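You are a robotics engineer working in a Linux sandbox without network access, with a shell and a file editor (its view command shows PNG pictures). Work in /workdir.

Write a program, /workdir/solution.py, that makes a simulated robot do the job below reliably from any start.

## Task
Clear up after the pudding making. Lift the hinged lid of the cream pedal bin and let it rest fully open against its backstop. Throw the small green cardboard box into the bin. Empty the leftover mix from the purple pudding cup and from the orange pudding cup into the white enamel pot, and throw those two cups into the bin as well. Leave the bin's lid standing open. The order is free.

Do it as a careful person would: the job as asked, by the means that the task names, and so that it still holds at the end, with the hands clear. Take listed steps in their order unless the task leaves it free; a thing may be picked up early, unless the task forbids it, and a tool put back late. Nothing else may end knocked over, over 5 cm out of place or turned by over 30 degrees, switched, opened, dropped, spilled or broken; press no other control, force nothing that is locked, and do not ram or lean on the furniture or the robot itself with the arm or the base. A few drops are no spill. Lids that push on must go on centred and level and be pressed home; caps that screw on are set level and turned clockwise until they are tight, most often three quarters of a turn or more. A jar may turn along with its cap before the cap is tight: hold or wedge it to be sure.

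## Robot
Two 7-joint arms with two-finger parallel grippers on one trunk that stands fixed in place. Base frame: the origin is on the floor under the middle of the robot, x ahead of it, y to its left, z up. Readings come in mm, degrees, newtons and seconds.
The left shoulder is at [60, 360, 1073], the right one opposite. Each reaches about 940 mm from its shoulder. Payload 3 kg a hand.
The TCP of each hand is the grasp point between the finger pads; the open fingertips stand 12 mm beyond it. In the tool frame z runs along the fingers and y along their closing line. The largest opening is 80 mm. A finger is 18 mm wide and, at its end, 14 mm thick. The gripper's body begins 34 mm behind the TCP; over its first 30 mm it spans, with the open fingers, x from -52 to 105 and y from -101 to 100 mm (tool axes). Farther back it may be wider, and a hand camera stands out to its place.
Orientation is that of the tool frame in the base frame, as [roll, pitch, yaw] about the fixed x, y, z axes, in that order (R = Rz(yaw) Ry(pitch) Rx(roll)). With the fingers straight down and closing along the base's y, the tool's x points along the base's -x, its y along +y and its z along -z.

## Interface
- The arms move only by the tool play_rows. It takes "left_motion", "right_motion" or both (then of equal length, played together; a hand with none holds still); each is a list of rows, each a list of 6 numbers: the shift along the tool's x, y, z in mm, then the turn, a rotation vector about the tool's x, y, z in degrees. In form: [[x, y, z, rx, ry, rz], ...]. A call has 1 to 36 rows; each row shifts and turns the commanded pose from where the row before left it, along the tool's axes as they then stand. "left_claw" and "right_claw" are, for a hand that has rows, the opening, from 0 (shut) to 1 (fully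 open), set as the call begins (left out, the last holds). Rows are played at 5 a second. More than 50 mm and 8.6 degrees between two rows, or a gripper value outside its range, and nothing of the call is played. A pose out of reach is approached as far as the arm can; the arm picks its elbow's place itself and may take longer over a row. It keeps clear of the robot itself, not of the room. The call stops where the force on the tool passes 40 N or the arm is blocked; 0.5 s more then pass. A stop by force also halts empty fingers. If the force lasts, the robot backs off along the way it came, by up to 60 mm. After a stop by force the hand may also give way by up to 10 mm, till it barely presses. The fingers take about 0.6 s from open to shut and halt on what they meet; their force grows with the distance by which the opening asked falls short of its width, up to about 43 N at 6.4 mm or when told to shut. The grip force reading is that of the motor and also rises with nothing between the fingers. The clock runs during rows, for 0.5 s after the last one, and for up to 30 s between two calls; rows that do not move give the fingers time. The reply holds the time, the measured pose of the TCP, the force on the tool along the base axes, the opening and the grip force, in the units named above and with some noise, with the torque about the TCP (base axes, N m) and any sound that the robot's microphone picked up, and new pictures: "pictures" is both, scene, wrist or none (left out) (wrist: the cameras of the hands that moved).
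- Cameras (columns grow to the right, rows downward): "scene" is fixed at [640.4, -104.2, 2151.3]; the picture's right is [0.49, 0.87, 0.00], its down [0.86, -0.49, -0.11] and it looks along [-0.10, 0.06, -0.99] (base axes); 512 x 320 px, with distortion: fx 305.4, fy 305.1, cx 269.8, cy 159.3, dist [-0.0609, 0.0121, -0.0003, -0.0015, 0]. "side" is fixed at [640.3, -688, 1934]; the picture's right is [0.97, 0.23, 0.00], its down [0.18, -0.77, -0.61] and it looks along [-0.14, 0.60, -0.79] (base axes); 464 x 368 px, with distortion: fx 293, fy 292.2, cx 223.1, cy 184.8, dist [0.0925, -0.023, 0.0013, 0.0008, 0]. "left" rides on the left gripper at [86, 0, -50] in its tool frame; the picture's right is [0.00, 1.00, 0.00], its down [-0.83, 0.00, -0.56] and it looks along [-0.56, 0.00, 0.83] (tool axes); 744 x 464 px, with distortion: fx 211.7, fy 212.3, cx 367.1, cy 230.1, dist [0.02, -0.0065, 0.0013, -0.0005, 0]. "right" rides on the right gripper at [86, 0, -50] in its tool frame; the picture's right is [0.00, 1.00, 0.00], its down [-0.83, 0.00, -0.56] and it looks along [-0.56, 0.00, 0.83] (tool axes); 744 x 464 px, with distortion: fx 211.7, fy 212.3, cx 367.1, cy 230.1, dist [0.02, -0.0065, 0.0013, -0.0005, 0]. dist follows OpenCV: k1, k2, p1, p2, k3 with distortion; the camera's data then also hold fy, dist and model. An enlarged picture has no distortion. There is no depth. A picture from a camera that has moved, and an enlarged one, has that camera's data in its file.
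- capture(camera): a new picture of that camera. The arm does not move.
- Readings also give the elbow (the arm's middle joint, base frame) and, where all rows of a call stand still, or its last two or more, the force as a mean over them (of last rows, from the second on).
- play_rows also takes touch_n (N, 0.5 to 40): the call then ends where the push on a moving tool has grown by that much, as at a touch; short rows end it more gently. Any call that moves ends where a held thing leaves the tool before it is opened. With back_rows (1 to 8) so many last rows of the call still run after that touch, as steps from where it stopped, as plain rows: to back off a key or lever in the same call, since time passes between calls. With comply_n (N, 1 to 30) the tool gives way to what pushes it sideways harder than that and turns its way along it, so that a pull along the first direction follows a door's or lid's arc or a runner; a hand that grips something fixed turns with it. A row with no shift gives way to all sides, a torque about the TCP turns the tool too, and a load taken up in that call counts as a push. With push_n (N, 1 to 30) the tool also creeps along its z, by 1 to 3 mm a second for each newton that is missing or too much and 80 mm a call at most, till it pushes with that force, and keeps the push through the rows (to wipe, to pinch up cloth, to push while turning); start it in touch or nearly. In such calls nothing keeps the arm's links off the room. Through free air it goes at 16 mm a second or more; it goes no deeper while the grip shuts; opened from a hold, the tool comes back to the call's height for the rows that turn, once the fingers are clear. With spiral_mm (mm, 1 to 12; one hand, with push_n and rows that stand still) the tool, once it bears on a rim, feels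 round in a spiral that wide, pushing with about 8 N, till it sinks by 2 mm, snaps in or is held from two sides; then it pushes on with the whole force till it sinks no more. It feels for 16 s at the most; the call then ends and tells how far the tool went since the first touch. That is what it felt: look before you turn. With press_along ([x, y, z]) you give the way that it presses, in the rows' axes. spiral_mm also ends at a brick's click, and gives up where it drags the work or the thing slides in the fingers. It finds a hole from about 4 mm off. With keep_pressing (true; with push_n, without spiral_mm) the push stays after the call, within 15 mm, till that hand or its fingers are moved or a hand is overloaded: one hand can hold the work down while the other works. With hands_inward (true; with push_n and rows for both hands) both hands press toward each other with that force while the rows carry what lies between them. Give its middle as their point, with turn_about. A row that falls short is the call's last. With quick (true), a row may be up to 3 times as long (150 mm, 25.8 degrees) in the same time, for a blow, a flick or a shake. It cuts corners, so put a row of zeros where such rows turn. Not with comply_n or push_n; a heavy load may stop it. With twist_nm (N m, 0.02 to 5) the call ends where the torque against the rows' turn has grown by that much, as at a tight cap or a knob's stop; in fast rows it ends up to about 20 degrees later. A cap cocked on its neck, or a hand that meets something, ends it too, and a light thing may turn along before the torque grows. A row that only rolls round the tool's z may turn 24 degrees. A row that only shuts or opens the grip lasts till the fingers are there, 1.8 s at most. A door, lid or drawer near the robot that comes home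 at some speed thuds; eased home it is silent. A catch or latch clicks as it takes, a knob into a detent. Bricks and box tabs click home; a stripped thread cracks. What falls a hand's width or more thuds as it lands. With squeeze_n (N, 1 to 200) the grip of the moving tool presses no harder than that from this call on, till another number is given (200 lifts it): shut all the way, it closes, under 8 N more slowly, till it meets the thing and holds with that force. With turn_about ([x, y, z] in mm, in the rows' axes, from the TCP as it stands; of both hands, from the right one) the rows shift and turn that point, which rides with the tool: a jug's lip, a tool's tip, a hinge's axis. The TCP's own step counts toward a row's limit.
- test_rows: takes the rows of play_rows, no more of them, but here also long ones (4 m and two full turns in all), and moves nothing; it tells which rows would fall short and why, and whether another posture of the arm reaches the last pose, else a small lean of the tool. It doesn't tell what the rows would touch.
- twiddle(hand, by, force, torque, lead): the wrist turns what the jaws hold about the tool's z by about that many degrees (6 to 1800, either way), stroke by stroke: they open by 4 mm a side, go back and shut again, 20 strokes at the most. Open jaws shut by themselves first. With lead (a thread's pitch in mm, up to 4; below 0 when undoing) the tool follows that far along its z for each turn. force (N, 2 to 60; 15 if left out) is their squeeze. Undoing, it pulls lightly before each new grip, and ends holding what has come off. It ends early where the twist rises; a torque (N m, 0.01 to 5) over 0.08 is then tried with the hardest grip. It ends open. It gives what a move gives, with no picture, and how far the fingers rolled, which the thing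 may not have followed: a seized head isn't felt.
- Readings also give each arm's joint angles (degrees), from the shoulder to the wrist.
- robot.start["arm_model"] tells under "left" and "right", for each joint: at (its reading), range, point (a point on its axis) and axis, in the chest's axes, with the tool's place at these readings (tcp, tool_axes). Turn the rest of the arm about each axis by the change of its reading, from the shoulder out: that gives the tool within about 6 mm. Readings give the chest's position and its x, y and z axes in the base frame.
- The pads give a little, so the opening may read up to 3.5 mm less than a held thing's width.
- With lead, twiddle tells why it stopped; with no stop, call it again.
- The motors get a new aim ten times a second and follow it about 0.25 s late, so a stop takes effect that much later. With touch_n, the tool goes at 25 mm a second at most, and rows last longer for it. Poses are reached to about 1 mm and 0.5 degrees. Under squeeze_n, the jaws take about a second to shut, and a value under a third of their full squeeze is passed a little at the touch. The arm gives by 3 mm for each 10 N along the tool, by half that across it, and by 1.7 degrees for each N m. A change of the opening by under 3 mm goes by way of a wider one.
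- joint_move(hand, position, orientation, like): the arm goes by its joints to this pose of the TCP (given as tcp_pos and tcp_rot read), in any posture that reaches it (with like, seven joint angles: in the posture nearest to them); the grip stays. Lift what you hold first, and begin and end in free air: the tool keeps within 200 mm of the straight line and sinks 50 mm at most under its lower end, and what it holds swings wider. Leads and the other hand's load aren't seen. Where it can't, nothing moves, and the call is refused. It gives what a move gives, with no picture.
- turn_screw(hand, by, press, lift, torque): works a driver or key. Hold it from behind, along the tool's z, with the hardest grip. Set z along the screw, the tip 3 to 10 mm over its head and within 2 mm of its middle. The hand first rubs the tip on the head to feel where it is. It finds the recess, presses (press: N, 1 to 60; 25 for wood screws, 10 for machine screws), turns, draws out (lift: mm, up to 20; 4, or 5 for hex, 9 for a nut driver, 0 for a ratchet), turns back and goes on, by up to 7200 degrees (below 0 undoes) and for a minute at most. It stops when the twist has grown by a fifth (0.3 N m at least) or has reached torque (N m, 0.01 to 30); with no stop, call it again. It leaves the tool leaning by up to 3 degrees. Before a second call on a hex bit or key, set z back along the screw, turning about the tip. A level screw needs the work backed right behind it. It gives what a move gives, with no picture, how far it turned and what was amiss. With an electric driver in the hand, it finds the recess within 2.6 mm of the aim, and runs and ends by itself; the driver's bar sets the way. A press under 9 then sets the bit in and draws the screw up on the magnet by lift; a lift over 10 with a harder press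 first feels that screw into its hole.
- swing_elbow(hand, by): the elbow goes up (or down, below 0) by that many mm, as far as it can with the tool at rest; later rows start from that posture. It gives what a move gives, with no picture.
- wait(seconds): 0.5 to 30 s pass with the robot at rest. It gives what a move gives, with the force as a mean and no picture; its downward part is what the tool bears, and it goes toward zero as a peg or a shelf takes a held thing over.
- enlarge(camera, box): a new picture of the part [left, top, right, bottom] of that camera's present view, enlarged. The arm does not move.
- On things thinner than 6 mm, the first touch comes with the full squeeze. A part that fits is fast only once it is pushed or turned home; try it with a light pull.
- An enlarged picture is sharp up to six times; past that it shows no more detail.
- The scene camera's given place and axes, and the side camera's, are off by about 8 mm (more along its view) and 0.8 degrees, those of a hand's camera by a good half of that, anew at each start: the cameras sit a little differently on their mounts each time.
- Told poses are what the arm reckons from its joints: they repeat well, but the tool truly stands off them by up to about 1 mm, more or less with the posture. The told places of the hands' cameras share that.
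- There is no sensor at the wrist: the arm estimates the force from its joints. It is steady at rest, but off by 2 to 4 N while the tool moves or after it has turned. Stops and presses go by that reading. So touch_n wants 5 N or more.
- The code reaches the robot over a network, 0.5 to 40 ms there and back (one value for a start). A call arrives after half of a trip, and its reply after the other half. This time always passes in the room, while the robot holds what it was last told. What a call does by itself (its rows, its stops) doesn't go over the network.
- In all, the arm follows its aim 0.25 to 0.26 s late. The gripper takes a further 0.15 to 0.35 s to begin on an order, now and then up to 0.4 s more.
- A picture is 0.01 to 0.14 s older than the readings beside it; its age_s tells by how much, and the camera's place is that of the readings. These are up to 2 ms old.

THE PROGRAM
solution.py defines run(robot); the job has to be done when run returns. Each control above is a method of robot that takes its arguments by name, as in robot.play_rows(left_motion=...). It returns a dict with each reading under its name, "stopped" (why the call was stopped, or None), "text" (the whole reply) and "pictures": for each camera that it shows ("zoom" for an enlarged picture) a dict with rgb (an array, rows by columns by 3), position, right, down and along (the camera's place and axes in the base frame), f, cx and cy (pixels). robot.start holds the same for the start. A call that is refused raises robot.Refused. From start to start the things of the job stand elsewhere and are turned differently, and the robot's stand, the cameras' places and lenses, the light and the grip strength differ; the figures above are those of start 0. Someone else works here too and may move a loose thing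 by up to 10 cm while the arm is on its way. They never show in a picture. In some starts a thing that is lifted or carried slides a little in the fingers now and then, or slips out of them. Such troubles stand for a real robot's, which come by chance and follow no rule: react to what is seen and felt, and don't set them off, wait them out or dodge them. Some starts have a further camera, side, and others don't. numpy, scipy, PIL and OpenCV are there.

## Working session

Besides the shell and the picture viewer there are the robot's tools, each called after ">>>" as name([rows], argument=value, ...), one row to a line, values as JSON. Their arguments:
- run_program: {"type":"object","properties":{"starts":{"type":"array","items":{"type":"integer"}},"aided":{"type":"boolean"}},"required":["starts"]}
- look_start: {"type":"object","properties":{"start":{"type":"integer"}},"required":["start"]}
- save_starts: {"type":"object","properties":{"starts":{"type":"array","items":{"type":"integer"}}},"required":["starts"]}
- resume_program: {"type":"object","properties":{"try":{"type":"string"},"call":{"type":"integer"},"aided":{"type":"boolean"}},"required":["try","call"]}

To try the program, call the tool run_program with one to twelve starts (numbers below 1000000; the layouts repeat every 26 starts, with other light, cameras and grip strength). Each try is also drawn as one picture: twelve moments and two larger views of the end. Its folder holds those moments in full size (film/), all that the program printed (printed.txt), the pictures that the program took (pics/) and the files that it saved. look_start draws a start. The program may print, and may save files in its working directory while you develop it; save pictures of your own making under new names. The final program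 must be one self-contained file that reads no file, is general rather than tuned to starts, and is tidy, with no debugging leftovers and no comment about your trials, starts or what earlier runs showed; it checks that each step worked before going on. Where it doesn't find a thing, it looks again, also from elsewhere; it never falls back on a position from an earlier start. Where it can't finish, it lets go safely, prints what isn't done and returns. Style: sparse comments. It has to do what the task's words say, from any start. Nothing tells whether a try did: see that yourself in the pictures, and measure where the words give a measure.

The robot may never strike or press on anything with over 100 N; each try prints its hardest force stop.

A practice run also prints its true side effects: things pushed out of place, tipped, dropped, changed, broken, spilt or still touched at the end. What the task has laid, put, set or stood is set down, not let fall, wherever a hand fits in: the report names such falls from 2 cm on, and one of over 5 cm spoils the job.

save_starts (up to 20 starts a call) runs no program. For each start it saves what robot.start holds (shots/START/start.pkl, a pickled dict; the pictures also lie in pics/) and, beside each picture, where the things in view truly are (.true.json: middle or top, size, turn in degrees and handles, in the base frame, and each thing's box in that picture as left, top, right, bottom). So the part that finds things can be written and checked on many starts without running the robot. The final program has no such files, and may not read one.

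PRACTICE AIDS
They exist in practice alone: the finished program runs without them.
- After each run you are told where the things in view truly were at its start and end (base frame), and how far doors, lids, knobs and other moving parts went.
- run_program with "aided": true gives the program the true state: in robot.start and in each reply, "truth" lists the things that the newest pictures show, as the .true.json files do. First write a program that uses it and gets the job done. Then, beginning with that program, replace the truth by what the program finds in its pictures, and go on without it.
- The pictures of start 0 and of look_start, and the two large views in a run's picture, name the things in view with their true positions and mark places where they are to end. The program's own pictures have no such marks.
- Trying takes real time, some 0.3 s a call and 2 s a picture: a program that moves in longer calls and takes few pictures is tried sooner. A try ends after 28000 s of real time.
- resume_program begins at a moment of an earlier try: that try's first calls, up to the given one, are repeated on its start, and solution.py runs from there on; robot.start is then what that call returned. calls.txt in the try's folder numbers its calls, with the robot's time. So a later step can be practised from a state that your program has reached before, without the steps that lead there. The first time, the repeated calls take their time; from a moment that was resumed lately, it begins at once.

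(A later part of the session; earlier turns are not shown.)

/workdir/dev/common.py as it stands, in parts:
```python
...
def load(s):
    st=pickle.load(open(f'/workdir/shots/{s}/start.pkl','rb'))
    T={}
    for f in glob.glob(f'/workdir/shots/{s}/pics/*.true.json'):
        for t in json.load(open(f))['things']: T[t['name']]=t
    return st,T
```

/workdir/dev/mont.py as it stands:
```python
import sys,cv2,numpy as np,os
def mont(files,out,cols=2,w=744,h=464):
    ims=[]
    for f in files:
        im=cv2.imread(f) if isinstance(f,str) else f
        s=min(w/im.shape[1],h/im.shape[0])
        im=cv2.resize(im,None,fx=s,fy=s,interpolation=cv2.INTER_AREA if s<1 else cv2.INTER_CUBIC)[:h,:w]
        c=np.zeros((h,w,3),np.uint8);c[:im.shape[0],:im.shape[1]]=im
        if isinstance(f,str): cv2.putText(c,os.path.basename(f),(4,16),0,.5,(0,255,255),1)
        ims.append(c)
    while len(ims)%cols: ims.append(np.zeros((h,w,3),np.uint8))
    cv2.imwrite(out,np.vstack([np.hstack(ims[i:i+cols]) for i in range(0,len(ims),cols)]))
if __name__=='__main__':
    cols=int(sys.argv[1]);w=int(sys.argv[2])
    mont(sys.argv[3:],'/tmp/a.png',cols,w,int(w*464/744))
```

View /workdir/runs/009_start1/film.png

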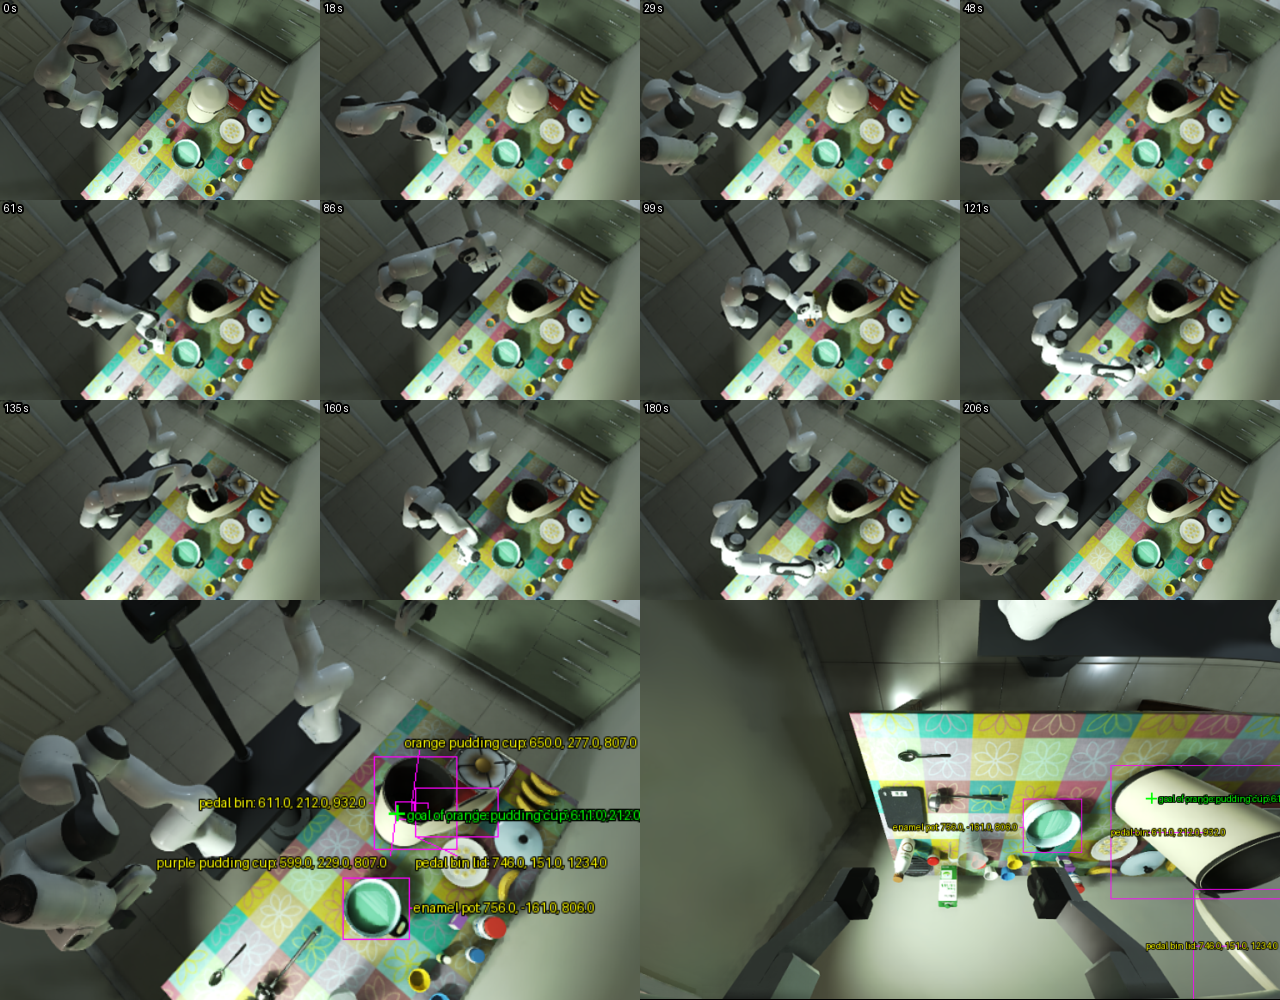

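>>> run_program(starts=[5,7,10,11,16,18,20,23,2,3,6,8], aided=true)

```text
start 5: the program ran to its end; ended at 205 s after 130 calls; force stops 0; side effects: none; picture: runs/010_start5/film.png
truly, at the start (base frame, mm): pedal bin lid middle [682.0, 76.0, 1123.0], turned to -0.0 degrees (shut 0.0, open 94.0); empty agar box middle [613.0, -259.0, 797.0], turned 98.0 degrees; pedal bin middle [683.0, 76.0, 932.0], turned -90.0 degrees; purple pudding cup middle [536.0, -443.0, 783.0], turned 59.0 degrees; enamel pot middle [894.0, -258.0, 806.0], turned -95.0 degrees; orange pudding cup middle [448.0, -247.0, 783.0], turned 80.0 degrees
truly, at the end (base frame, mm): pedal bin lid middle [831.0, 75.0, 1234.0], turned to 94.0 degrees (shut 0.0, open 94.0); empty agar box middle [644.0, 77.0, 802.0], turned -105.0 degrees; pedal bin middle [683.0, 76.0, 932.0], turned -90.0 degrees; purple pudding cup middle [723.0, 17.0, 826.0], turned -106.0 degrees; enamel pot middle [894.0, -258.0, 806.0], turned -95.0 degrees; orange pudding cup middle [751.0, 111.0, 815.0], turned 3.0 degrees
truly, parts that move: pedal bin lid turns from 0 (shut) to 94 (open) degrees: -0 at the start, -0 to 94 on the way, 94 at the end; pedal turns from 0 (shut) to 6 (open) degrees: -0 at the start, -0 to -0 on the way, -0 at the end; agar box flap turns from 0 (shut) to 150 (open) degrees: -0 at the start, -0 to 0.8 on the way, 0.8 at the end

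start 7: the program ran to its end; ended at 206 s after 131 calls; force stops 0; side effects: none; picture: runs/010_start7/film.png
truly, at the start (base frame, mm): pedal bin lid middle [537.0, 180.0, 1123.0], turned to -0.0 degrees (shut 0.0, open 94.0); empty agar box middle [503.0, -68.0, 797.0], turned -49.0 degrees; pedal bin middle [537.0, 179.0, 932.0], turned -160.0 degrees; purple pudding cup middle [331.0, -303.0, 783.0], turned -155.0 degrees; enamel pot middle [675.0, -154.0, 806.0], turned 84.0 degrees; orange pudding cup middle [343.0, -163.0, 783.0], turned 121.0 degrees
truly, at the end (base frame, mm): pedal bin lid middle [588.0, 40.0, 1234.0], turned to 94.0 degrees (shut 0.0, open 94.0); empty agar box middle [467.0, 181.0, 799.0], turned -11.0 degrees; pedal bin middle [537.0, 179.0, 932.0], turned -160.0 degrees; purple pudding cup middle [585.0, 122.0, 807.0], turned 48.0 degrees; enamel pot middle [675.0, -154.0, 806.0], turned 84.0 degrees; orange pudding cup middle [537.0, 191.0, 807.0], turned -129.0 degrees
truly, parts that move: pedal bin lid turns from 0 (shut) to 94 (open) degrees: -0 at the start, -0 to 94 on the way, 94 at the end; pedal turns from 0 (shut) to 6 (open) degrees: -0 at the start, -0 to -0 on the way, -0 at the end; gas knob turns from 0 (shut) to 170 (open) degrees: 0 at the start, 0 to 0 on the way, 0 at the end; agar box flap turns from 0 (shut) to 150 (open) degrees: -0 at the start, -0 to 28.8 on the way, 28.6 at the end; cartridge cover turns from 0 (shut) to 120 (open) degrees: -0 at the start, -0 to -0 on the way, -0 at the end; cartridge lock slides from 0 (shut) to 10 (open) mm: 0 at the start, 0 to 0 on the way, 0 at the end; agar box flap turns from 0 (shut) to 150 (open) degrees: -0 at the start, -0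 to -0 on the way, -0 at the end; agar box flap turns from 0 (shut) to 150 (open) degrees: 28.8 at the start, 28.8 to 28.8 on the way, 28.8 at the end

start 10: the program ran to its end; ended at 209 s after 130 calls; force stops 0; side effects: none; picture: runs/010_start10/film.png
truly, at the start (base frame, mm): pedal bin lid middle [616.0, 146.0, 1123.0], turned to -0.0 degrees (shut 0.0, open 94.0); empty agar box middle [630.0, -144.0, 797.0], turned -163.0 degrees; pedal bin middle [616.0, 145.0, 932.0], turned -166.0 degrees; purple pudding cup middle [548.0, -313.0, 783.0], turned 7.0 degrees; enamel pot middle [844.0, -249.0, 806.0], turned 85.0 degrees; orange pudding cup middle [372.0, -283.0, 783.0], turned -145.0 degrees
truly, at the end (base frame, mm): pedal bin lid middle [653.0, 2.0, 1234.0], turned to 94.0 degrees (shut 0.0, open 94.0); empty agar box middle [684.0, 126.0, 799.0], turned -93.0 degrees; pedal bin middle [616.0, 145.0, 932.0], turned -166.0 degrees; purple pudding cup middle [611.0, 204.0, 807.0], turned 90.0 degrees; enamel pot middle [844.0, -249.0, 806.0], turned 85.0 degrees; orange pudding cup middle [588.0, 137.0, 815.0], turned -17.0 degrees
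truly, parts that move: pedal bin lid turns from 0 (shut) to 94 (open) degrees: -0 at the start, -0 to 94 on the way, 94 at the end; pedal turns from 0 (shut) to 6 (open) degrees: -0 at the start, -0 to -0 on the way, -0 at the end; gas knob turns from 0 (shut) to 170 (open) degrees: 0 at the start, 0 to 0 on the way, 0 at the end; agar box flap turns from 0 (shut) to 150 (open) degrees: -0 at the start, -0 to -0 on the way, -0 at the end; cartridge cover turns from 0 (shut) to 120 (open) degrees: -0 at the start, -0 to -0 on the way, -0 at the end; cartridge lock slides from 0 (shut) to 10 (open) mm: 0 at the start, 0 to 0 on the way, 0 at the end; agar box flap turns from 0 (shut) to 150 (open) degrees: -0 at the start, -0 to -0 on the way, -0 at the end; agar box flap turns from 0 (shut) to 150 (open) degrees: -0 at the start, -0 to -0 on the way, -0 at the end

start 11: the program ran to its end; ended at 203 s after 131 calls; force stops 0; side effects: none; picture: runs/010_start11/film.png
truly, at the start (base frame, mm): pedal bin lid middle [574.0, 141.0, 1123.0], turned to -0.0 degrees (shut 0.0, open 94.0); empty agar box middle [570.0, -60.0, 797.0], turned -90.0 degrees; pedal bin middle [574.0, 140.0, 932.0], turned -166.0 degrees; purple pudding cup middle [539.0, -179.0, 783.0], turned 48.0 degrees; enamel pot middle [768.0, -172.0, 806.0], turned 101.0 degrees; orange pudding cup middle [386.0, -119.0, 783.0], turned 28.0 degrees
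truly, at the end (base frame, mm): pedal bin lid middle [610.0, -4.0, 1234.0], turned to 94.0 degrees (shut 0.0, open 94.0); empty agar box middle [536.0, 132.0, 812.0], turned -35.0 degrees; pedal bin middle [574.0, 140.0, 932.0], turned -166.0 degrees; purple pudding cup middle [607.0, 187.0, 818.0], turned -7.0 degrees; enamel pot middle [768.0, -172.0, 806.0], turned 101.0 degrees; orange pudding cup middle [621.0, 87.0, 815.0], turned -141.0 degrees
truly, parts that move: pedal bin lid turns from 0 (shut) to 94 (open) degrees: -0 at the start, -0 to 94 on the way, 94 at the end; pedal turns from 0 (shut) to 6 (open) degrees: -0 at the start, -0 to -0 on the way, -0 at the end; agar box flap turns from 0 (shut) to 150 (open) degrees: -0 at the start, -0 to 29.3 on the way, 29.3 at the end; gas knob turns from 0 (shut) to 170 (open) degrees: 0 at the start, 0 to 0 on the way, 0 at the end; cartridge cover turns from 0 (shut) to 120 (open) degrees: -0 at the start, -0 to -0 on the way, -0 at the end; cartridge lock slides from 0 (shut) to 10 (open) mm: 0 at the start, 0 to 0 on the way, 0 at the end; agar box flap turns from 0 (shut) to 150 (open) degrees: 28.7 at the start, 28.7 to 28.7 on the way, 28.7 at the end; agar box flap turns from 0 (shut) to 150 (open) degrees: -0 at the start, -0 to -0 on the way, -0 at the end

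start 16: the program ran to its end; ended at 203 s after 131 calls; force stops 0; side effects: none; picture: runs/010_start16/film.png
truly, at the start (base frame, mm): pedal bin lid middle [535.0, 156.0, 1123.0], turned to -0.0 degrees (shut 0.0, open 94.0); empty agar box middle [520.0, -60.0, 797.0], turned -90.0 degrees; pedal bin middle [535.0, 155.0, 932.0], turned -156.0 degrees; purple pudding cup middle [462.0, -331.0, 783.0], turned 180.0 degrees; enamel pot middle [682.0, -189.0, 806.0], turned 178.0 degrees; orange pudding cup middle [337.0, -193.0, 783.0], turned -120.0 degrees
truly, at the end (base frame, mm): pedal bin lid middle [594.0, 19.0, 1234.0], turned to 94.0 degrees (shut 0.0, open 94.0); empty agar box middle [468.0, 183.0, 799.0], turned -13.0 degrees; pedal bin middle [535.0, 155.0, 932.0], turned -156.0 degrees; purple pudding cup middle [528.0, 162.0, 807.0], turned -61.0 degrees; enamel pot middle [682.0, -189.0, 806.0], turned 178.0 degrees; orange pudding cup middle [590.0, 208.0, 807.0], turned 125.0 degrees
truly, parts that move: pedal bin lid turns from 0 (shut) to 94 (open) degrees: -0 at the start, -0 to 94 on the way, 94 at the end; pedal turns from 0 (shut) to 6 (open) degrees: -0 at the start, -0 to -0 on the way, -0 at the end; gas knob turns from 0 (shut) to 170 (open) degrees: 0 at the start, 0 to 0 on the way, 0 at the end; agar box flap turns from 0 (shut) to 150 (open) degrees: -0 at the start, -0 to 18.8 on the way, 17.3 at the end; cartridge cover turns from 0 (shut) to 120 (open) degrees: -0 at the start, -0 to -0 on the way, -0 at the end; cartridge lock slides from 0 (shut) to 10 (open) mm: 0 at the start, 0 to 0 on the way, 0 at the end; agar box flap turns from 0 (shut) to 150 (open) degrees: -0 at the start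, -0 to -0 on the way, -0 at the end; agar box flap turns from 0 (shut) to 150 (open) degrees: 18.8 at the start, 18.8 to 18.8 on the way, 18.8 at the end

start 18: the program ran to its end; ended at 202 s after 129 calls; force stops 0; side effects: none; picture: runs/010_start18/film.png
truly, at the start (base frame, mm): pedal bin lid middle [629.0, 250.0, 1123.0], turned to -0.0 degrees (shut 0.0, open 94.0); empty agar box middle [628.0, 6.0, 797.0], turned 107.0 degrees; pedal bin middle [630.0, 250.0, 932.0], turned -90.0 degrees; purple pudding cup middle [522.0, -315.0, 783.0], turned -11.0 degrees; enamel pot middle [843.0, -117.0, 806.0], turned 84.0 degrees; orange pudding cup middle [523.0, -184.0, 783.0], turned -71.0 degrees
truly, at the end (base frame, mm): pedal bin lid middle [778.0, 250.0, 1234.0], turned to 94.0 degrees (shut 0.0, open 94.0); empty agar box middle [603.0, 222.0, 812.0], turned -139.0 degrees; pedal bin middle [630.0, 250.0, 932.0], turned -90.0 degrees; purple pudding cup middle [674.0, 201.0, 816.0], turned 127.0 degrees; enamel pot middle [843.0, -117.0, 806.0], turned 84.0 degrees; orange pudding cup middle [697.0, 297.0, 816.0], turned -72.0 degrees
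truly, parts that move: pedal bin lid turns from 0 (shut) to 94 (open) degrees: -0 at the start, -0 to 94 on the way, 94 at the end; pedal turns from 0 (shut) to 6 (open) degrees: -0 at the start, -0 to -0 on the way, -0 at the end; agar box flap turns from 0 (shut) to 150 (open) degrees: -0 at the start, -0 to 55.3 on the way, 54.9 at the end; gas knob turns from 0 (shut) to 170 (open) degrees: 0 at the start, 0 to 0 on the way, 0 at the end; agar box flap turns from 0 (shut) to 150 (open) degrees: -0 at the start, -0 to -0 on the way, -0 at the end; agar box flap turns from 0 (shut) to 150 (open) degrees: -0 at the start, -0 to -0 on the way, -0 at the end; agar box flap turns from 0 (shut) to 150 (open) degrees: -0 at the start, -0 to -0 on the way, -0 at the end; agar box flap turns from 0 (shut) to 150 (open) degrees: -0 at the start, -0 to -0 on the way, -0 at the end

start 20: the program ran to its end; ended at 200 s after 130 calls; force stops 0; side effects: none; picture: runs/010_start20/film.png
truly, at the start (base frame, mm): pedal bin lid middle [525.0, 203.0, 1123.0], turned to -0.0 degrees (shut 0.0, open 94.0); empty agar box middle [462.0, -81.0, 797.0], turned 142.0 degrees; pedal bin middle [526.0, 204.0, 932.0], turned -67.0 degrees; purple pudding cup middle [391.0, -243.0, 783.0], turned -71.0 degrees; enamel pot middle [687.0, -154.0, 806.0], turned -136.0 degrees; orange pudding cup middle [292.0, -53.0, 783.0], turned -87.0 degrees
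truly, at the end (base frame, mm): pedal bin lid middle [662.0, 262.0, 1234.0], turned to 94.0 degrees (shut 0.0, open 94.0); empty agar box middle [564.0, 258.0, 812.0], turned 29.0 degrees; pedal bin middle [526.0, 204.0, 932.0], turned -67.0 degrees; purple pudding cup middle [479.0, 225.0, 807.0], turned 44.0 degrees; enamel pot middle [687.0, -154.0, 806.0], turned -136.0 degrees; orange pudding cup middle [527.0, 159.0, 807.0], turned 41.0 degrees
truly, parts that move: pedal bin lid turns from 0 (shut) to 94 (open) degrees: -0 at the start, -0 to 94 on the way, 94 at the end; pedal turns from 0 (shut) to 6 (open) degrees: -0 at the start, -0 to -0 on the way, -0 at the end; gas knob turns from 0 (shut) to 170 (open) degrees: 0 at the start, 0 to 0 on the way, 0 at the end; agar box flap turns from 0 (shut) to 150 (open) degrees: -0 at the start, -0 to 20.9 on the way, 19.9 at the end; cartridge cover turns from 0 (shut) to 120 (open) degrees: -0 at the start, -0 to -0 on the way, -0 at the end; cartridge lock slides from 0 (shut) to 10 (open) mm: 0 at the start, 0 to 0 on the way, 0 at the end; agar box flap turns from 0 (shut) to 150 (open) degrees: -0 at the start, -0 to -0 on the way, -0 at the end; agar box flap turns from 0 (shut) to 150 (open) degrees: 20.9 at the start, 20.9 to 20.9 on the way, 20.9 at the end

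start 23: the program ran to its end; ended at 207 s after 132 calls; force stops 0; side effects: none; picture: runs/010_start23/film.png
truly, at the start (base frame, mm): pedal bin lid middle [570.0, 176.0, 1123.0], turned to -0.0 degrees (shut 0.0, open 94.0); empty agar box middle [603.0, -275.0, 797.0], turned -31.0 degrees; pedal bin middle [570.0, 177.0, 932.0], turned -7.0 degrees; purple pudding cup middle [494.0, -264.0, 783.0], turned 100.0 degrees; enamel pot middle [835.0, -175.0, 806.0], turned 94.0 degrees; orange pudding cup middle [507.0, -112.0, 783.0], turned 79.0 degrees
truly, at the end (base frame, mm): pedal bin lid middle [587.0, 324.0, 1234.0], turned to 94.0 degrees (shut 0.0, open 94.0); empty agar box middle [636.0, 205.0, 812.0], turned -172.0 degrees; pedal bin middle [570.0, 177.0, 932.0], turned -7.0 degrees; purple pudding cup middle [548.0, 233.0, 815.0], turned -98.0 degrees; enamel pot middle [835.0, -175.0, 806.0], turned 94.0 degrees; orange pudding cup middle [579.0, 162.0, 812.0], turned 124.0 degrees
truly, parts that move: pedal bin lid turns from 0 (shut) to 94 (open) degrees: -0 at the start, -0 to 94 on the way, 94 at the end; agar box flap turns from 0 (shut) to 150 (open) degrees: -0 at the start, -0 to 4.9 on the way, -0 at the end; pedal turns from 0 (shut) to 6 (open) degrees: -0 at the start, -0 to -0 on the way, -0 at the end; gas knob turns from 0 (shut) to 170 (open) degrees: 0 at the start, 0 to 0 on the way, 0 at the end; cartridge cover turns from 0 (shut) to 120 (open) degrees: -0 at the start, -0 to -0 on the way, -0 at the end

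start 2: the program ran to its end; ended at 208 s after 132 calls; force stops 0; side effects: none; picture: runs/010_start2/film.png
truly, at the start (base frame, mm): pedal bin lid middle [653.0, 252.0, 1123.0], turned to -0.0 degrees (shut 0.0, open 94.0); empty agar box middle [616.0, 26.0, 797.0], turned 138.0 degrees; pedal bin middle [654.0, 252.0, 932.0], turned -82.0 degrees; purple pudding cup middle [510.0, -185.0, 783.0], turned 49.0 degrees; enamel pot middle [841.0, -101.0, 806.0], turned 173.0 degrees; orange pudding cup middle [404.0, 102.0, 783.0], turned -22.0 degrees
truly, at the end (base frame, mm): pedal bin lid middle [801.0, 273.0, 1234.0], turned to 94.0 degrees (shut 0.0, open 94.0); empty agar box middle [613.0, 236.0, 802.0], turned -70.0 degrees; pedal bin middle [654.0, 253.0, 932.0], turned -82.0 degrees; purple pudding cup middle [660.0, 330.0, 816.0], turned -153.0 degrees; enamel pot middle [841.0, -101.0, 806.0], turned 173.0 degrees; orange pudding cup middle [702.0, 189.0, 815.0], turned 33.0 degrees
truly, parts that move: pedal bin lid turns from 0 (shut) to 94 (open) degrees: -0 at the start, -0 to 94 on the way, 94 at the end; pedal turns from 0 (shut) to 6 (open) degrees: -0 at the start, -0 to -0 on the way, -0 at the end; agar box flap turns from 0 (shut) to 150 (open) degrees: -0 at the start, -0 to -0 on the way, 0 at the end; gas knob turns from 0 (shut) to 170 (open) degrees: 0 at the start, 0 to 0 on the way, 0 at the end; cartridge cover turns from 0 (shut) to 120 (open) degrees: -0 at the start, -0 to -0 on the way, -0 at the end; cartridge lock slides from 0 (shut) to 10 (open) mm: 0 at the start, 0 to 0 on the way, 0 at the end; agar box flap turns from 0 (shut) to 150 (open) degrees: -0 at the start, -0 to -0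 on the way, -0 at the end; agar box flap turns from 0 (shut) to 150 (open) degrees: 0 at the start, 0 to 0 on the way, 0 at the end

start 3: the program ran to its end; ended at 207 s after 131 calls; force stops 0; side effects: none; picture: runs/010_start3/film.png
truly, at the start (base frame, mm): pedal bin lid middle [629.0, 229.0, 1123.0], turned to -0.0 degrees (shut 0.0, open 94.0); empty agar box middle [597.0, -185.0, 797.0], turned -153.0 degrees; pedal bin middle [630.0, 229.0, 932.0], turned -83.0 degrees; purple pudding cup middle [409.0, -250.0, 783.0], turned -11.0 degrees; enamel pot middle [822.0, -177.0, 806.0], turned -92.0 degrees; orange pudding cup middle [496.0, -42.0, 783.0], turned -54.0 degrees
truly, at the end (base frame, mm): pedal bin lid middle [777.0, 246.0, 1234.0], turned to 94.0 degrees (shut 0.0, open 94.0); empty agar box middle [635.0, 296.0, 799.0], turned 30.0 degrees; pedal bin middle [630.0, 229.0, 932.0], turned -83.0 degrees; purple pudding cup middle [566.0, 252.0, 807.0], turned 137.0 degrees; enamel pot middle [822.0, -177.0, 806.0], turned -92.0 degrees; orange pudding cup middle [681.0, 169.0, 816.0], turned 14.0 degrees
truly, parts that move: pedal bin lid turns from 0 (shut) to 94 (open) degrees: -0 at the start, -0 to 94 on the way, 94 at the end; pedal turns from 0 (shut) to 6 (open) degrees: -0 at the start, -0 to -0 on the way, -0 at the end; agar box flap turns from 0 (shut) to 150 (open) degrees: -0 at the start, -0 to 0.8 on the way, 0.1 at the end; gas knob turns from 0 (shut) to 170 (open) degrees: 0 at the start, 0 to 0 on the way, 0 at the end; cartridge cover turns from 0 (shut) to 120 (open) degrees: -0 at the start, -0 to -0 on the way, -0 at the end; cartridge lock slides from 0 (shut) to 10 (open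) mm: 0 at the start, 0 to 0 on the way, 0 at the end

start 6: the program ran to its end; ended at 203 s after 130 calls; force stops 0; side effects: none; picture: runs/010_start6/film.png
truly, at the start (base frame, mm): pedal bin lid middle [633.0, 165.0, 1123.0], turned to -0.0 degrees (shut 0.0, open 94.0); empty agar box middle [579.0, -116.0, 797.0], turned -55.0 degrees; pedal bin middle [634.0, 165.0, 932.0], turned -78.0 degrees; purple pudding cup middle [450.0, -321.0, 783.0], turned 123.0 degrees; enamel pot middle [790.0, -161.0, 806.0], turned -141.0 degrees; orange pudding cup middle [394.0, -150.0, 783.0], turned -33.0 degrees
truly, at the end (base frame, mm): pedal bin lid middle [779.0, 195.0, 1234.0], turned to 94.0 degrees (shut 0.0, open 94.0); empty agar box middle [594.0, 113.0, 799.0], turned 22.0 degrees; pedal bin middle [634.0, 165.0, 932.0], turned -78.0 degrees; purple pudding cup middle [707.0, 158.0, 816.0], turned -153.0 degrees; enamel pot middle [790.0, -161.0, 806.0], turned -141.0 degrees; orange pudding cup middle [608.0, 203.0, 818.0], turned 119.0 degrees
truly, parts that move: pedal bin lid turns from 0 (shut) to 94 (open) degrees: -0 at the start, -0 to 94 on the way, 94 at the end; pedal turns from 0 (shut) to 6 (open) degrees: -0 at the start, -0 to -0 on the way, -0 at the end; agar box flap turns from 0 (shut) to 150 (open) degrees: -0 at the start, -0 to 36.5 on the way, 36.5 at the end; gas knob turns from 0 (shut) to 170 (open) degrees: 0 at the start, 0 to 0 on the way, 0 at the end; cartridge cover turns from 0 (shut) to 120 (open) degrees: -0 at the start, -0 to -0 on the way, -0 at the end; agar box flap turns from 0 (shut) to 150 (open) degrees: -0 at the start, -0 to -0 on the way, -0 at the end; agar box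 flap turns from 0 (shut) to 150 (open) degrees: 28.2 at the start, 26.9 to 28.2 on the way, 26.9 at the end

start 8: the program ran to its end; ended at 204 s after 128 calls; force stops 0; side effects: none; picture: runs/010_start8/film.png
truly, at the start (base frame, mm): pedal bin lid middle [634.0, 195.0, 1123.0], turned to -0.0 degrees (shut 0.0, open 94.0); empty agar box middle [648.0, -165.0, 797.0], turned 74.0 degrees; pedal bin middle [635.0, 194.0, 932.0], turned -145.0 degrees; purple pudding cup middle [552.0, -384.0, 783.0], turned 99.0 degrees; enamel pot middle [853.0, -196.0, 806.0], turned 163.0 degrees; orange pudding cup middle [436.0, -291.0, 783.0], turned 121.0 degrees
truly, at the end (base frame, mm): pedal bin lid middle [719.0, 72.0, 1234.0], turned to 94.0 degrees (shut 0.0, open 94.0); empty agar box middle [605.0, 262.0, 812.0], turned 104.0 degrees; pedal bin middle [635.0, 194.0, 932.0], turned -145.0 degrees; purple pudding cup middle [647.0, 118.0, 807.0], turned -82.0 degrees; enamel pot middle [853.0, -196.0, 806.0], turned 163.0 degrees; orange pudding cup middle [609.0, 190.0, 817.0], turned -65.0 degrees
truly, parts that move: pedal bin lid turns from 0 (shut) to 94 (open) degrees: -0 at the start, -0 to 94 on the way, 94 at the end; pedal turns from 0 (shut) to 6 (open) degrees: -0 at the start, -0 to -0 on the way, -0 at the end; agar box flap turns from 0 (shut) to 150 (open) degrees: -0 at the start, -0 to -0 on the way, 0 at the end; gas knob turns from 0 (shut) to 170 (open) degrees: 0 at the start, 0 to 0 on the way, 0 at the end; cartridge cover turns from 0 (shut) to 120 (open) degrees: -0 at the start, -0 to -0 on the way, -0 at the end; cartridge lock slides from 0 (shut) to 10 (open) mm: 0 at the start, 0 to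 0 on the way, 0 at the end
```

```bash
cd /workdir; for s in 5 7 10 11 16 18 20 23 2 3 6 8; do echo "== $s"; grep . runs/010_start$s/printed.txt | grep -v -e "heard: thud" -e "^True" | sed -e 's/np.float64//' | tr '\n' '|' | sed -e 's/  */ /g' -e 's/posture off [^T]*True//g' -e 's/moved \[0. 0.\]//g'; echo; done
```

```text
== 5
lid ((2.519027221388668), 'left', (15, -65, 0, -90))|F [-0.3 3.1 -1.4]|94.0|53.9 pick green box 1.0| | gap 54.3| gap 54.3 0| throw 1.9 (15, -15, 25, 0) True| bin  54.3|85.1 pick purple cup 5.0| | gap 65.5| gap 65.5 0| pot  gap 65.5 1| tilt 106 65.5| throw 2.4 (15, 20, 25, 0) True| bin  65.5|146.7 pick orange cup 5.1| | gap 63.8| gap 63.8 0| pot  gap 63.8 0| tilt 107 63.3| throw 2.4 (15, 20, 25, 0) True| bin  63.3|
== 7
lid ((1.9897505542156737), 'left', (15, -50, 0, 90))|F [-0.6 1.3 0.6]|94.0|53.4 pick green box 2.4| | gap 28.5| gap 28.5 0| throw 2.9 (45, 20, 25, 180) True| bin  28.5|86.2 pick orange cup 5.4| | gap 63.4| gap 63.4 0| pot  gap 63.4 0| tilt 106 63.4| throw 2.7 (15, -15, 25, 0) True| bin  63.4|147.1 pick purple cup 5.5| | gap 64.0| gap 64.0 0| pot  gap 64.0 0| tilt 107 63.0| throw 3.0 (15, -15, 25, 315) True| bin  63.0|
== 10
lid ((1.9633360233643646), 'left', (15, -65, 0, 90))|F [ 1.6 0.7 -1.3]|94.0|53.6 pick green box 1.2| | gap 54.5| gap 54.5 0| throw 3.3 (15, 20, 25, 45) True| bin  54.5|90.2 pick purple cup 4.7| | gap 64.3| gap 64.3 1| pot  gap 64.3 1| tilt 107 64.3| throw 2.9 (15, -15, 45, 0) True| bin  64.3|150.8 pick orange cup 5.5| | gap 65.0| gap 65.0 0| pot  gap 65.0 0| tilt 106 65.0| throw 2.9 (15, -15, 45, 0) True| bin  62.6|
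== 11
lid ((1.9694850240782609), 'left', (15, -65, 0, 90))|F [-3. 0.2 2.2]|94.0|52.0 pick green box 2.9| | gap 28.8| gap 28.8 0| throw 3.7 (15, -15, 25, 0) True| bin  28.8|88.9 pick orange cup 5.1| | gap 63.6| gap 63.6 0| pot  gap 63.6 0| tilt 106 63.6| throw 3.1 (15, -15, 25, 0) True| bin  63.6|148.5 pick purple cup 5.1| | gap 63.9| gap 63.9 0| pot  gap 63.9 0| tilt 106 63.9| throw 2.4 (15, -15, 25, 0) True| bin  63.9|
== 16
lid ((2.1681275613980286), 'left', (15, -50, 0, 90))|F [-3.1 2.5 0.6]|94.0|52.7 pick green box 3.8| | gap 28.0| gap 28.0 0| throw 2.5 (15, -15, 25, 0) True| bin  28.0|86.5 pick orange cup 5.5| | gap 63.5| gap 63.2 0| pot  gap 63.2 0| tilt 106 63.2| throw 2.4 (15, -15, 25, 0) True| bin  63.2|146.4 pick purple cup 5.9| | gap 65.5| gap 65.5 0| pot  gap 65.5 0| tilt 106 65.5| throw 2.8 (15, 20, 25, 0) True| bin  65.5|
== 18
lid ((3.116114395231338), 'left', (15, -65, 25, -90))|F [-4.2 -0.1 1.1]|94.0|51.4 pick green box 1.1| | gap 28.6| gap 28.6 0| throw 2.6 (45, 55, 25, 180) True| bin  28.6|85.2 pick orange cup 4.9| | gap 64.0| gap 64.0 0| pot  gap 63.4 1| tilt 107 63.2| throw 2.3 (15, 20, 45, 0) True| bin  63.2|144.1 pick purple cup 5.0| | gap 65.5| gap 64.2 2| pot  gap 64.2 2| tilt 105 63.8| throw 2.3 (15, 20, 45, 0) True| bin  63.8|
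== 20
lid ((2.2093325952410012), 'left', (15, -50, 0, -90))|F [-5.3 -1.9 -1.3]|94.0|53.4 pick green box 1.2| | gap 27.7| gap 27.7 0| throw 2.5 (15, 55, 25, 225) True| bin  27.7|85.5 pick orange cup 5.2| | gap 63.8| gap 63.8 0| pot  gap 63.8 0| tilt 106 63.4| throw 1.7 (15, 20, 25, 0) True| bin  63.4|142.8 pick purple cup 5.2| | gap 64.0| gap 63.8 0| pot  gap 63.8 0| tilt 106 63.8| throw 1.7 (15, 20, 25, 0) True| bin  63.6|
== 23
lid ((2.0315680763153723), 'left', (15, -35, -25, -90))|F [-0.7 -1.5 -1.4]|94.0|55.4 pick green box 1.2| | gap 28.8| gap 28.8 0| throw 2.3 (15, 20, 25, 135) True| bin  28.8|88.3 pick purple cup 4.9| | gap 64.8| gap 64.8 0| pot  gap 64.8 0| tilt 107 64.8| throw 1.8 (15, 20, 25, 0) True| bin  64.8|151.0 pick orange cup 5.5| | gap 63.5| gap 63.5 0| pot  gap 63.5 1| tilt 106 63.2| throw 1.8 (15, 20, 25, 0) True| bin  63.2|
== 2
lid ((2.657583214015478), 'left', (15, -65, 25, -90))|F [-1.3 -0.2 0.3]|94.0|53.2 pick green box 1.4| | gap 53.9| gap 53.9 0| throw 2.6 (15, 20, 45, 0) True| bin  53.9|87.9 pick orange cup 4.8| | gap 64.7| gap 64.5 0| pot  gap 64.5 0| tilt 106 64.5| throw 2.3 (15, 20, 45, 0) True| bin  64.5|149.0 pick purple cup 4.8| | gap 64.5| gap 64.2 0| pot  gap 63.6 1| tilt 107 63.6| throw 2.2 (15, 20, 45, 0) True| bin  63.6|
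== 3
lid ((2.6517367881063025), 'left', (15, -65, 25, -90))|F [-3.1 0.4 -6.2]|94.0|52.2 pick green box 1.0| | gap 28.0| gap 28.0 1| throw 2.3 (15, 20, 25, 0) True| bin  28.0|88.6 pick orange cup 4.7| | gap 65.0| gap 65.0 0| pot  gap 64.8 0| tilt 106 64.8| throw 2.2 (15, 20, 45, 0) True| bin  64.8|147.2 pick purple cup 4.9| | gap 64.0| gap 63.2 1| pot  gap 63.2 1| tilt 106 63.2| throw 2.1 (15, 20, 45, 0) True| bin  63.2|
== 6
lid ((2.360600448071033), 'left', (15, -65, 0, -90))|F [ 1. 0.1 -0.8]|94.0|55.7 pick green box 1.3| | gap 27.7| gap 27.7 0| throw 2.5 (45, 20, 25, 180) True| bin  27.7|87.5 pick purple cup 4.9| | gap 63.6| gap 63.6 0| pot  gap 63.6 0| tilt 106 63.6| throw 1.8 (15, 20, 25, 0) True| bin  63.6|146.7 pick orange cup 4.9| | gap 63.6| gap 63.6 0| pot  gap 63.6 0| tilt 106 63.6| throw 1.8 (15, 20, 25, 0) True| bin  63.2|
== 8
lid ((2.1630374627638047), 'left', (15, -65, 0, 90))|F [-0.6 0.8 -1.4]|94.0|54.5 pick green box 1.4| | gap 53.3| gap 53.3 0| throw 2.7 (45, 20, 25, 180) True| bin  53.3|85.3 pick purple cup 4.7| | gap 63.8| gap 63.8 0| pot  gap 63.7 0| tilt 106 63.6| throw 3.2 (15, 20, 45, 0) True| bin  62.7|145.5 pick orange cup 4.9| | gap 65.4| gap 64.5 5| pot  gap 63.8 3| tilt 103 63.6| throw 2.7 (15, 20, 45, 0) True| bin  56.3|
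```

```bash
cd /workdir/dev && cat common.py && cat > logs.py <<'EOF'
import pickle,glob,numpy as np,cv2
from mont import mont
def runs(pat='0[01][09]_start*'):
    return sorted(d for d in glob.glob('/workdir/runs/'+pat) if glob.glob(d+'/log.pkl'))
def log(d): return pickle.load(open(d+'/log.pkl','rb'))
def bgr(e,label=None):
    im=np.ascontiguousarray(np.asarray(e['pic']['rgb'])[...,::-1]).astype(np.uint8)
    cv2.putText(im,label or e['tag']+' '+e['cam'],(4,24),0,.9,(0,255,255),2)
    return im
EOF
python3 -c "
from logs import *
L=log('/workdir/runs/010_start11')
print([(i,e['tag'],e['cam'],e['pic']['rgb'].shape,round(e['pic']['f'])) for i,e in enumerate(L)])
print({k:v for k,v in L[0]['pic'].items() if k!='rgb'})
print(L[5]['truth'])
mont([bgr(e) for e in L[:12]],'/tmp/a.png',3,620,387)
"
```

```text
import pickle, json, glob, numpy as np
def load(s):
    st=pickle.load(open(f'/workdir/shots/{s}/start.pkl','rb'))
    T={}
    for f in glob.glob(f'/workdir/shots/{s}/pics/*.true.json'):
        for t in json.load(open(f))['things']: T[t['name']]=t
    return st,T
[(0, 'wide start', 'left', (462, 744, 3), 321), (1, 'wide 2', 'left', (462, 744, 3), 321), (2, 'wide 1', 'left', (462, 744, 3), 321), (3, 'wide 0', 'left', (462, 744, 3), 321), (4, 'wide start', 'right', (462, 744, 3), 321), (5, 'wide 2', 'right', (462, 744, 3), 321), (6, 'wide 1', 'right', (462, 744, 3), 321), (7, 'wide 0', 'right', (462, 744, 3), 321), (8, 'tab', 'left', (462, 744, 3), 509), (9, 'tab', 'left', (462, 744, 3), 321), (10, 'open', 'left', (462, 744, 3), 308), (11, 'parked', 'left', (462, 744, 3), 326), (12, 'survey', 'right', (462, 744, 3), 321), (13, 'zoom green box', 'right', (462, 744, 3), 1260), (14, 'zoom purple cup', 'right', (462, 744, 3), 1261), (15, 'zoom orange cup', 'right', (462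, 744, 3), 1278), (16, 'high green box', 'right', (462, 744, 3), 614), (17, 'ready green box', 'right', (462, 744, 3), 421), (18, 'low green box', 'right', (462, 744, 3), 346), (19, 'held green box', 'right', (462, 744, 3), 301), (20, 'over bin', 'right', (462, 744, 3), 198), (21, 'in bin', 'right', (462, 744, 3), 749), (22, 'survey', 'right', (462, 744, 3), 321), (23, 'zoom purple cup', 'right', (462, 744, 3), 1261), (24, 'zoom orange cup', 'right', (462, 744, 3), 1278), (25, 'high orange cup', 'right', (462, 744, 3), 728), (26, 'ready orange cup', 'right', (462, 744, 3), 421), (27, 'low orange cup', 'right', (462, 744, 3), 237), (28, 'held orange cup', 'right', (462, 744, 3), 301), (29, 'over pot', 'right', (462, 744, 3), 321), (30, 'poured', 'right', (462, 744, 3), 299), (31, 'emptied orange cup', 'right', (462, 744, 3), 298), (32, 'over bin', 'right', (462, 744, 3), 198), (33, 'in bin', 'right', (462, 744, 3), 744), (34, 'survey', 'right', (462, 744, 3), 321), (35, 'zoom purple cup', 'right', (462, 744, 3), 1261), (36, 'high purple cup', 'right', (462, 744, 3), 728), (37, 'ready purple cup', 'right', (462, 744, 3), 421), (38, 'low purple cup', 'right', (462, 744, 3), 235), (39, 'held purple cup', 'right', (462, 744, 3), 301), (40, 'over pot', 'right', (462, 744, 3), 321), (41, 'poured', 'right', (462, 744, 3), 301), (42, 'emptied purple cup', 'right', (462, 744, 3), 298), (43, 'over bin', 'right', (462, 744, 3), 198), (44, 'in bin', 'right', (462, 744, 3), 744)]
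{'position': array([ 223.9,  128.4, 1531.4]), 'right': array([-2.3e-03,  1.0e+00, -9.0e-04]), 'down': array([0.8275, 0.0023, 0.5615]), 'along': array([ 5.615e-01,  6.000e-04, -8.275e-01]), 'f': 321.0, 'cx': 364.2, 'cy': 347.3, 'age_s': 0.046}
{'pedal bin lid': {'name': 'pedal bin lid', 'centre': [574.0, 141.0, 1123.0], 'handles': [[541.0, 273.0, 1111.0]], 'moves': 'turns', 'axis': [0.97, 0.24, 0.0], 'pivot': [604.0, 19.0, 1109.0], 'now': -0.0, 'shut_open': [0.0, 94.0]}, 'empty agar box': {'name': 'empty agar box', 'centre': [570.0, -60.0, 797.0], 'size': [56.0, 30.0, 75.0], 'yaw': -90.0, 'tilt': 0, 'foot_top_z': [760.0, 835.0]}, 'pedal bin': {'name': 'pedal bin', 'centre': [574.0, 140.0, 932.0], 'size': [250.0, 250.0, 345.0], 'yaw': -166.0, 'tilt': 0, 'foot_top_z': [760.0, 1105.0]}, 'purple pudding cup': {'name': 'purple pudding cup', 'centre': [539.0, -179.0, 783.0], 'size': [78.0, 78.0, 47.0], 'yaw': 48.0, 'tilt': 0, 'foot_top_z': [760.0, 807.0]}, 'enamel pot': {'name': 'enamel pot', 'centre': [768.0, -172.0, 806.0], 'size': [258.0, 210.0, 92.0], 'yaw': 101.0, 'tilt': 0, 'foot_top_z': [760.0, 852.0]}, 'orange pudding cup': {'name': 'orange pudding cup', 'centre': [386.0, -119.0, 783.0], 'size': [78.0, 78.0, 47.0], 'yaw': 28.0, 'tilt': 0, 'foot_top_z': [760.0, 807.0]}, 'pedal': {'name': 'pedal', 'centre': [538.0, 285.0, 799.0], 'handles': [[537.0, 288.0, 804.0]], 'moves': 'turns', 'axis': [-0.97, -0.24, 0.0], 'pivot': [597.0, 48.0, 796.0], 'now': -0.0, 'shut_open': [0.0, 6.0]}, 'agar box flap': {'name': 'agar box flap', 'centre': [567.0, -60.0, 835.0], 'handles': [[551.0, -60.0, 835.0]], 'moves': 'turns', 'axis': [0.0, 1.0, 0.0], 'pivot': [585.0, -60.0, 835.0], 'now': -0.0, 'shut_open': [0.0, 150.0]}}
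```

View /tmp/a.png

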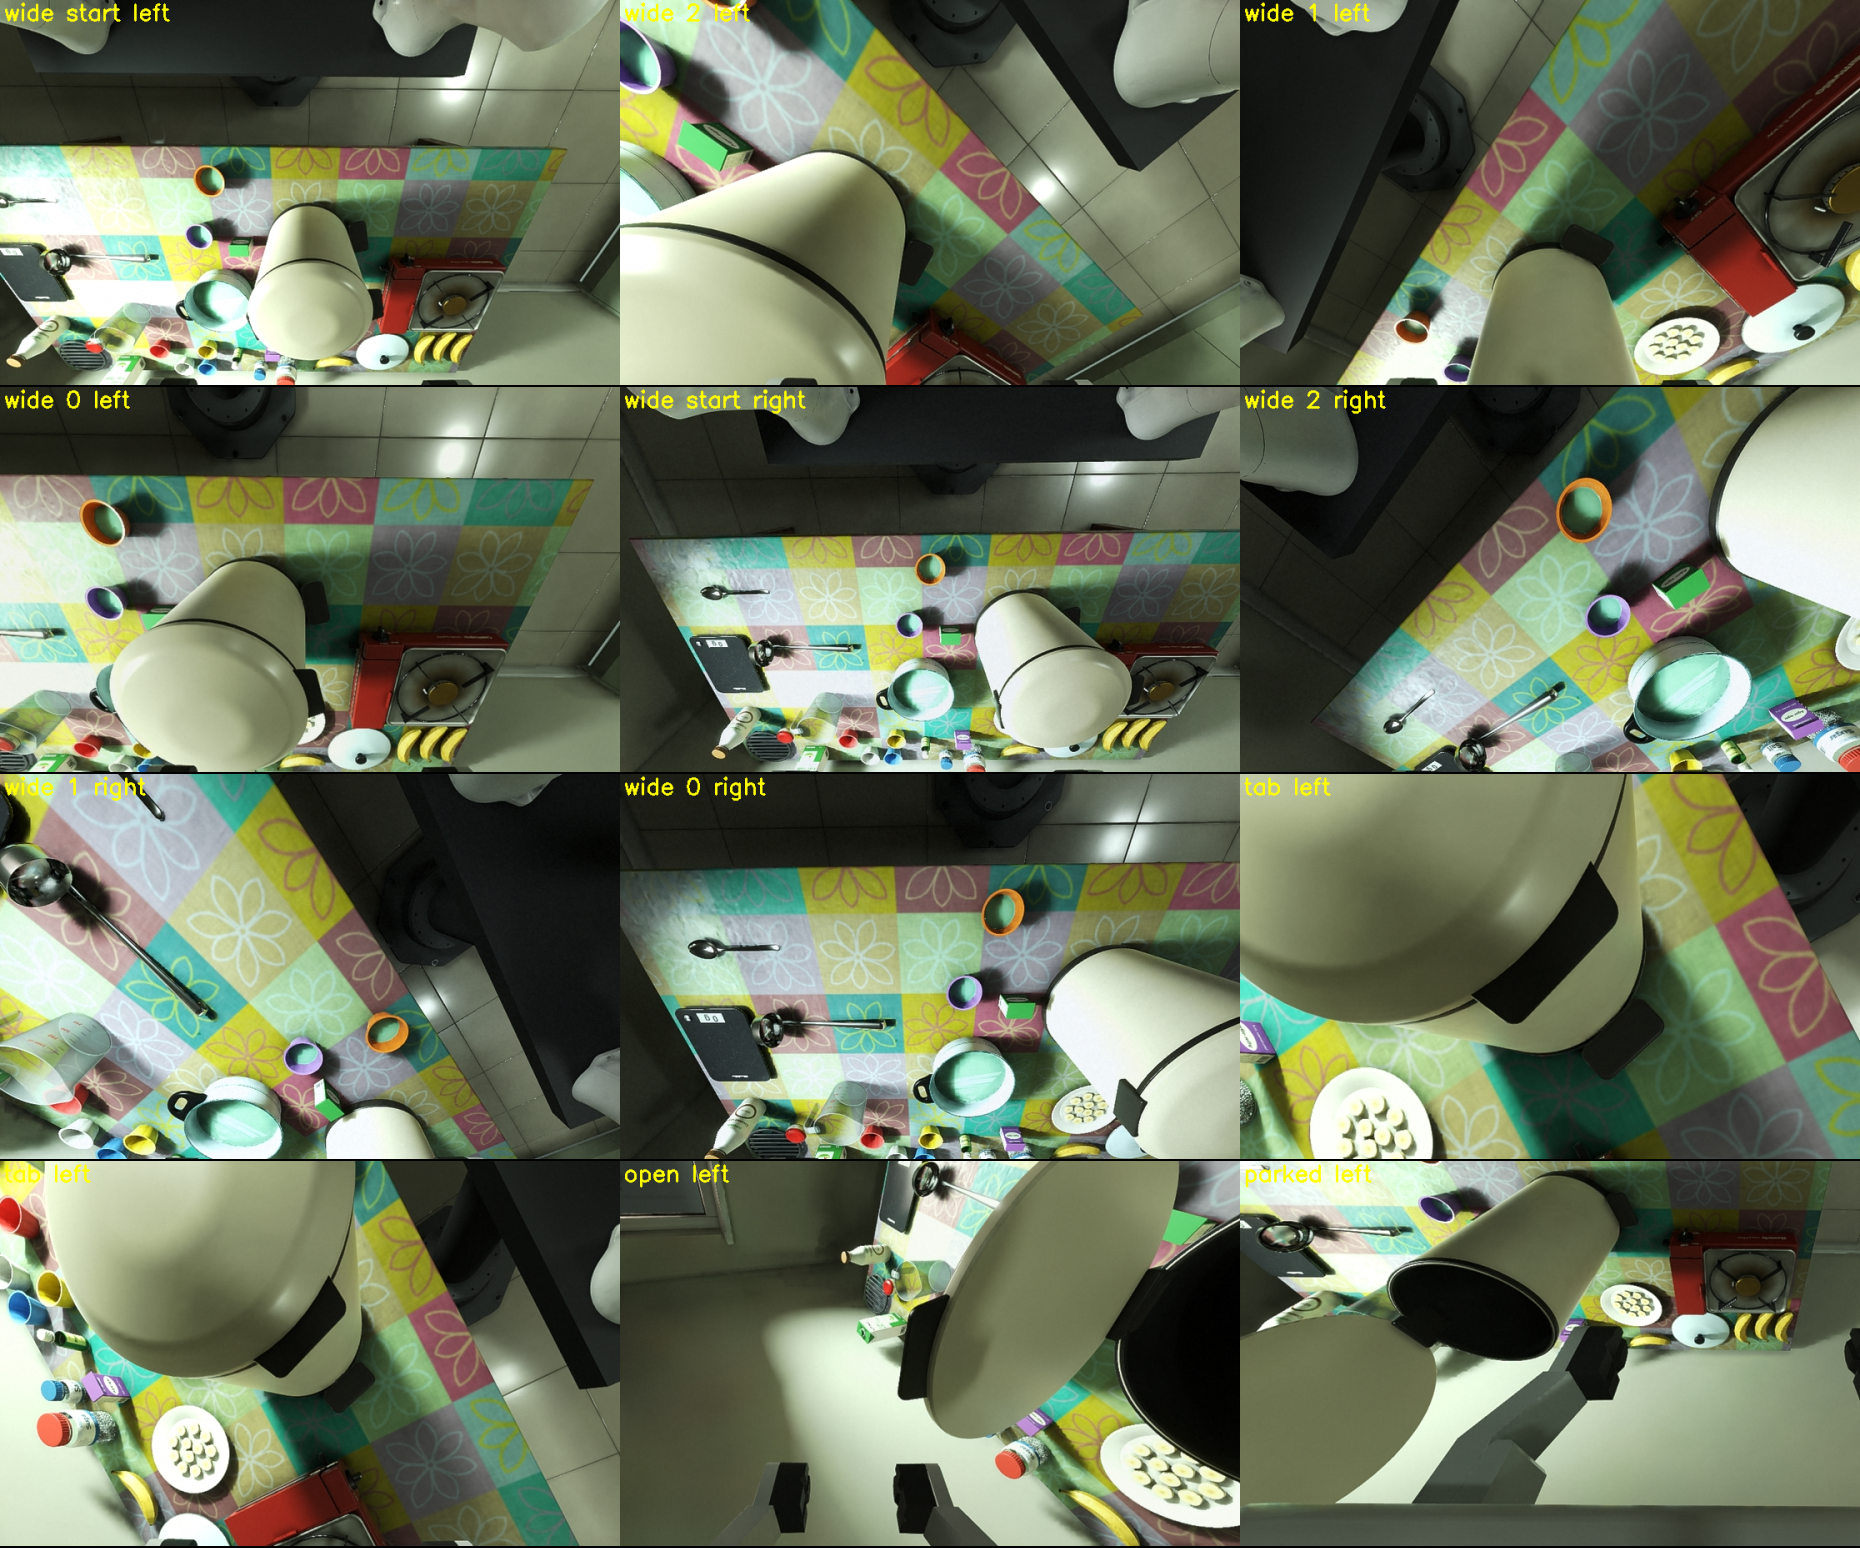

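```bash
cd /workdir/dev && python3 -c "
from logs import *
L=log('/workdir/runs/010_start11')
mont([bgr(e) for e in L[13:22]+L[25:34]+L[36:38]],'/tmp/a.png',4,465,290)
"
```

```text
(no output)
```

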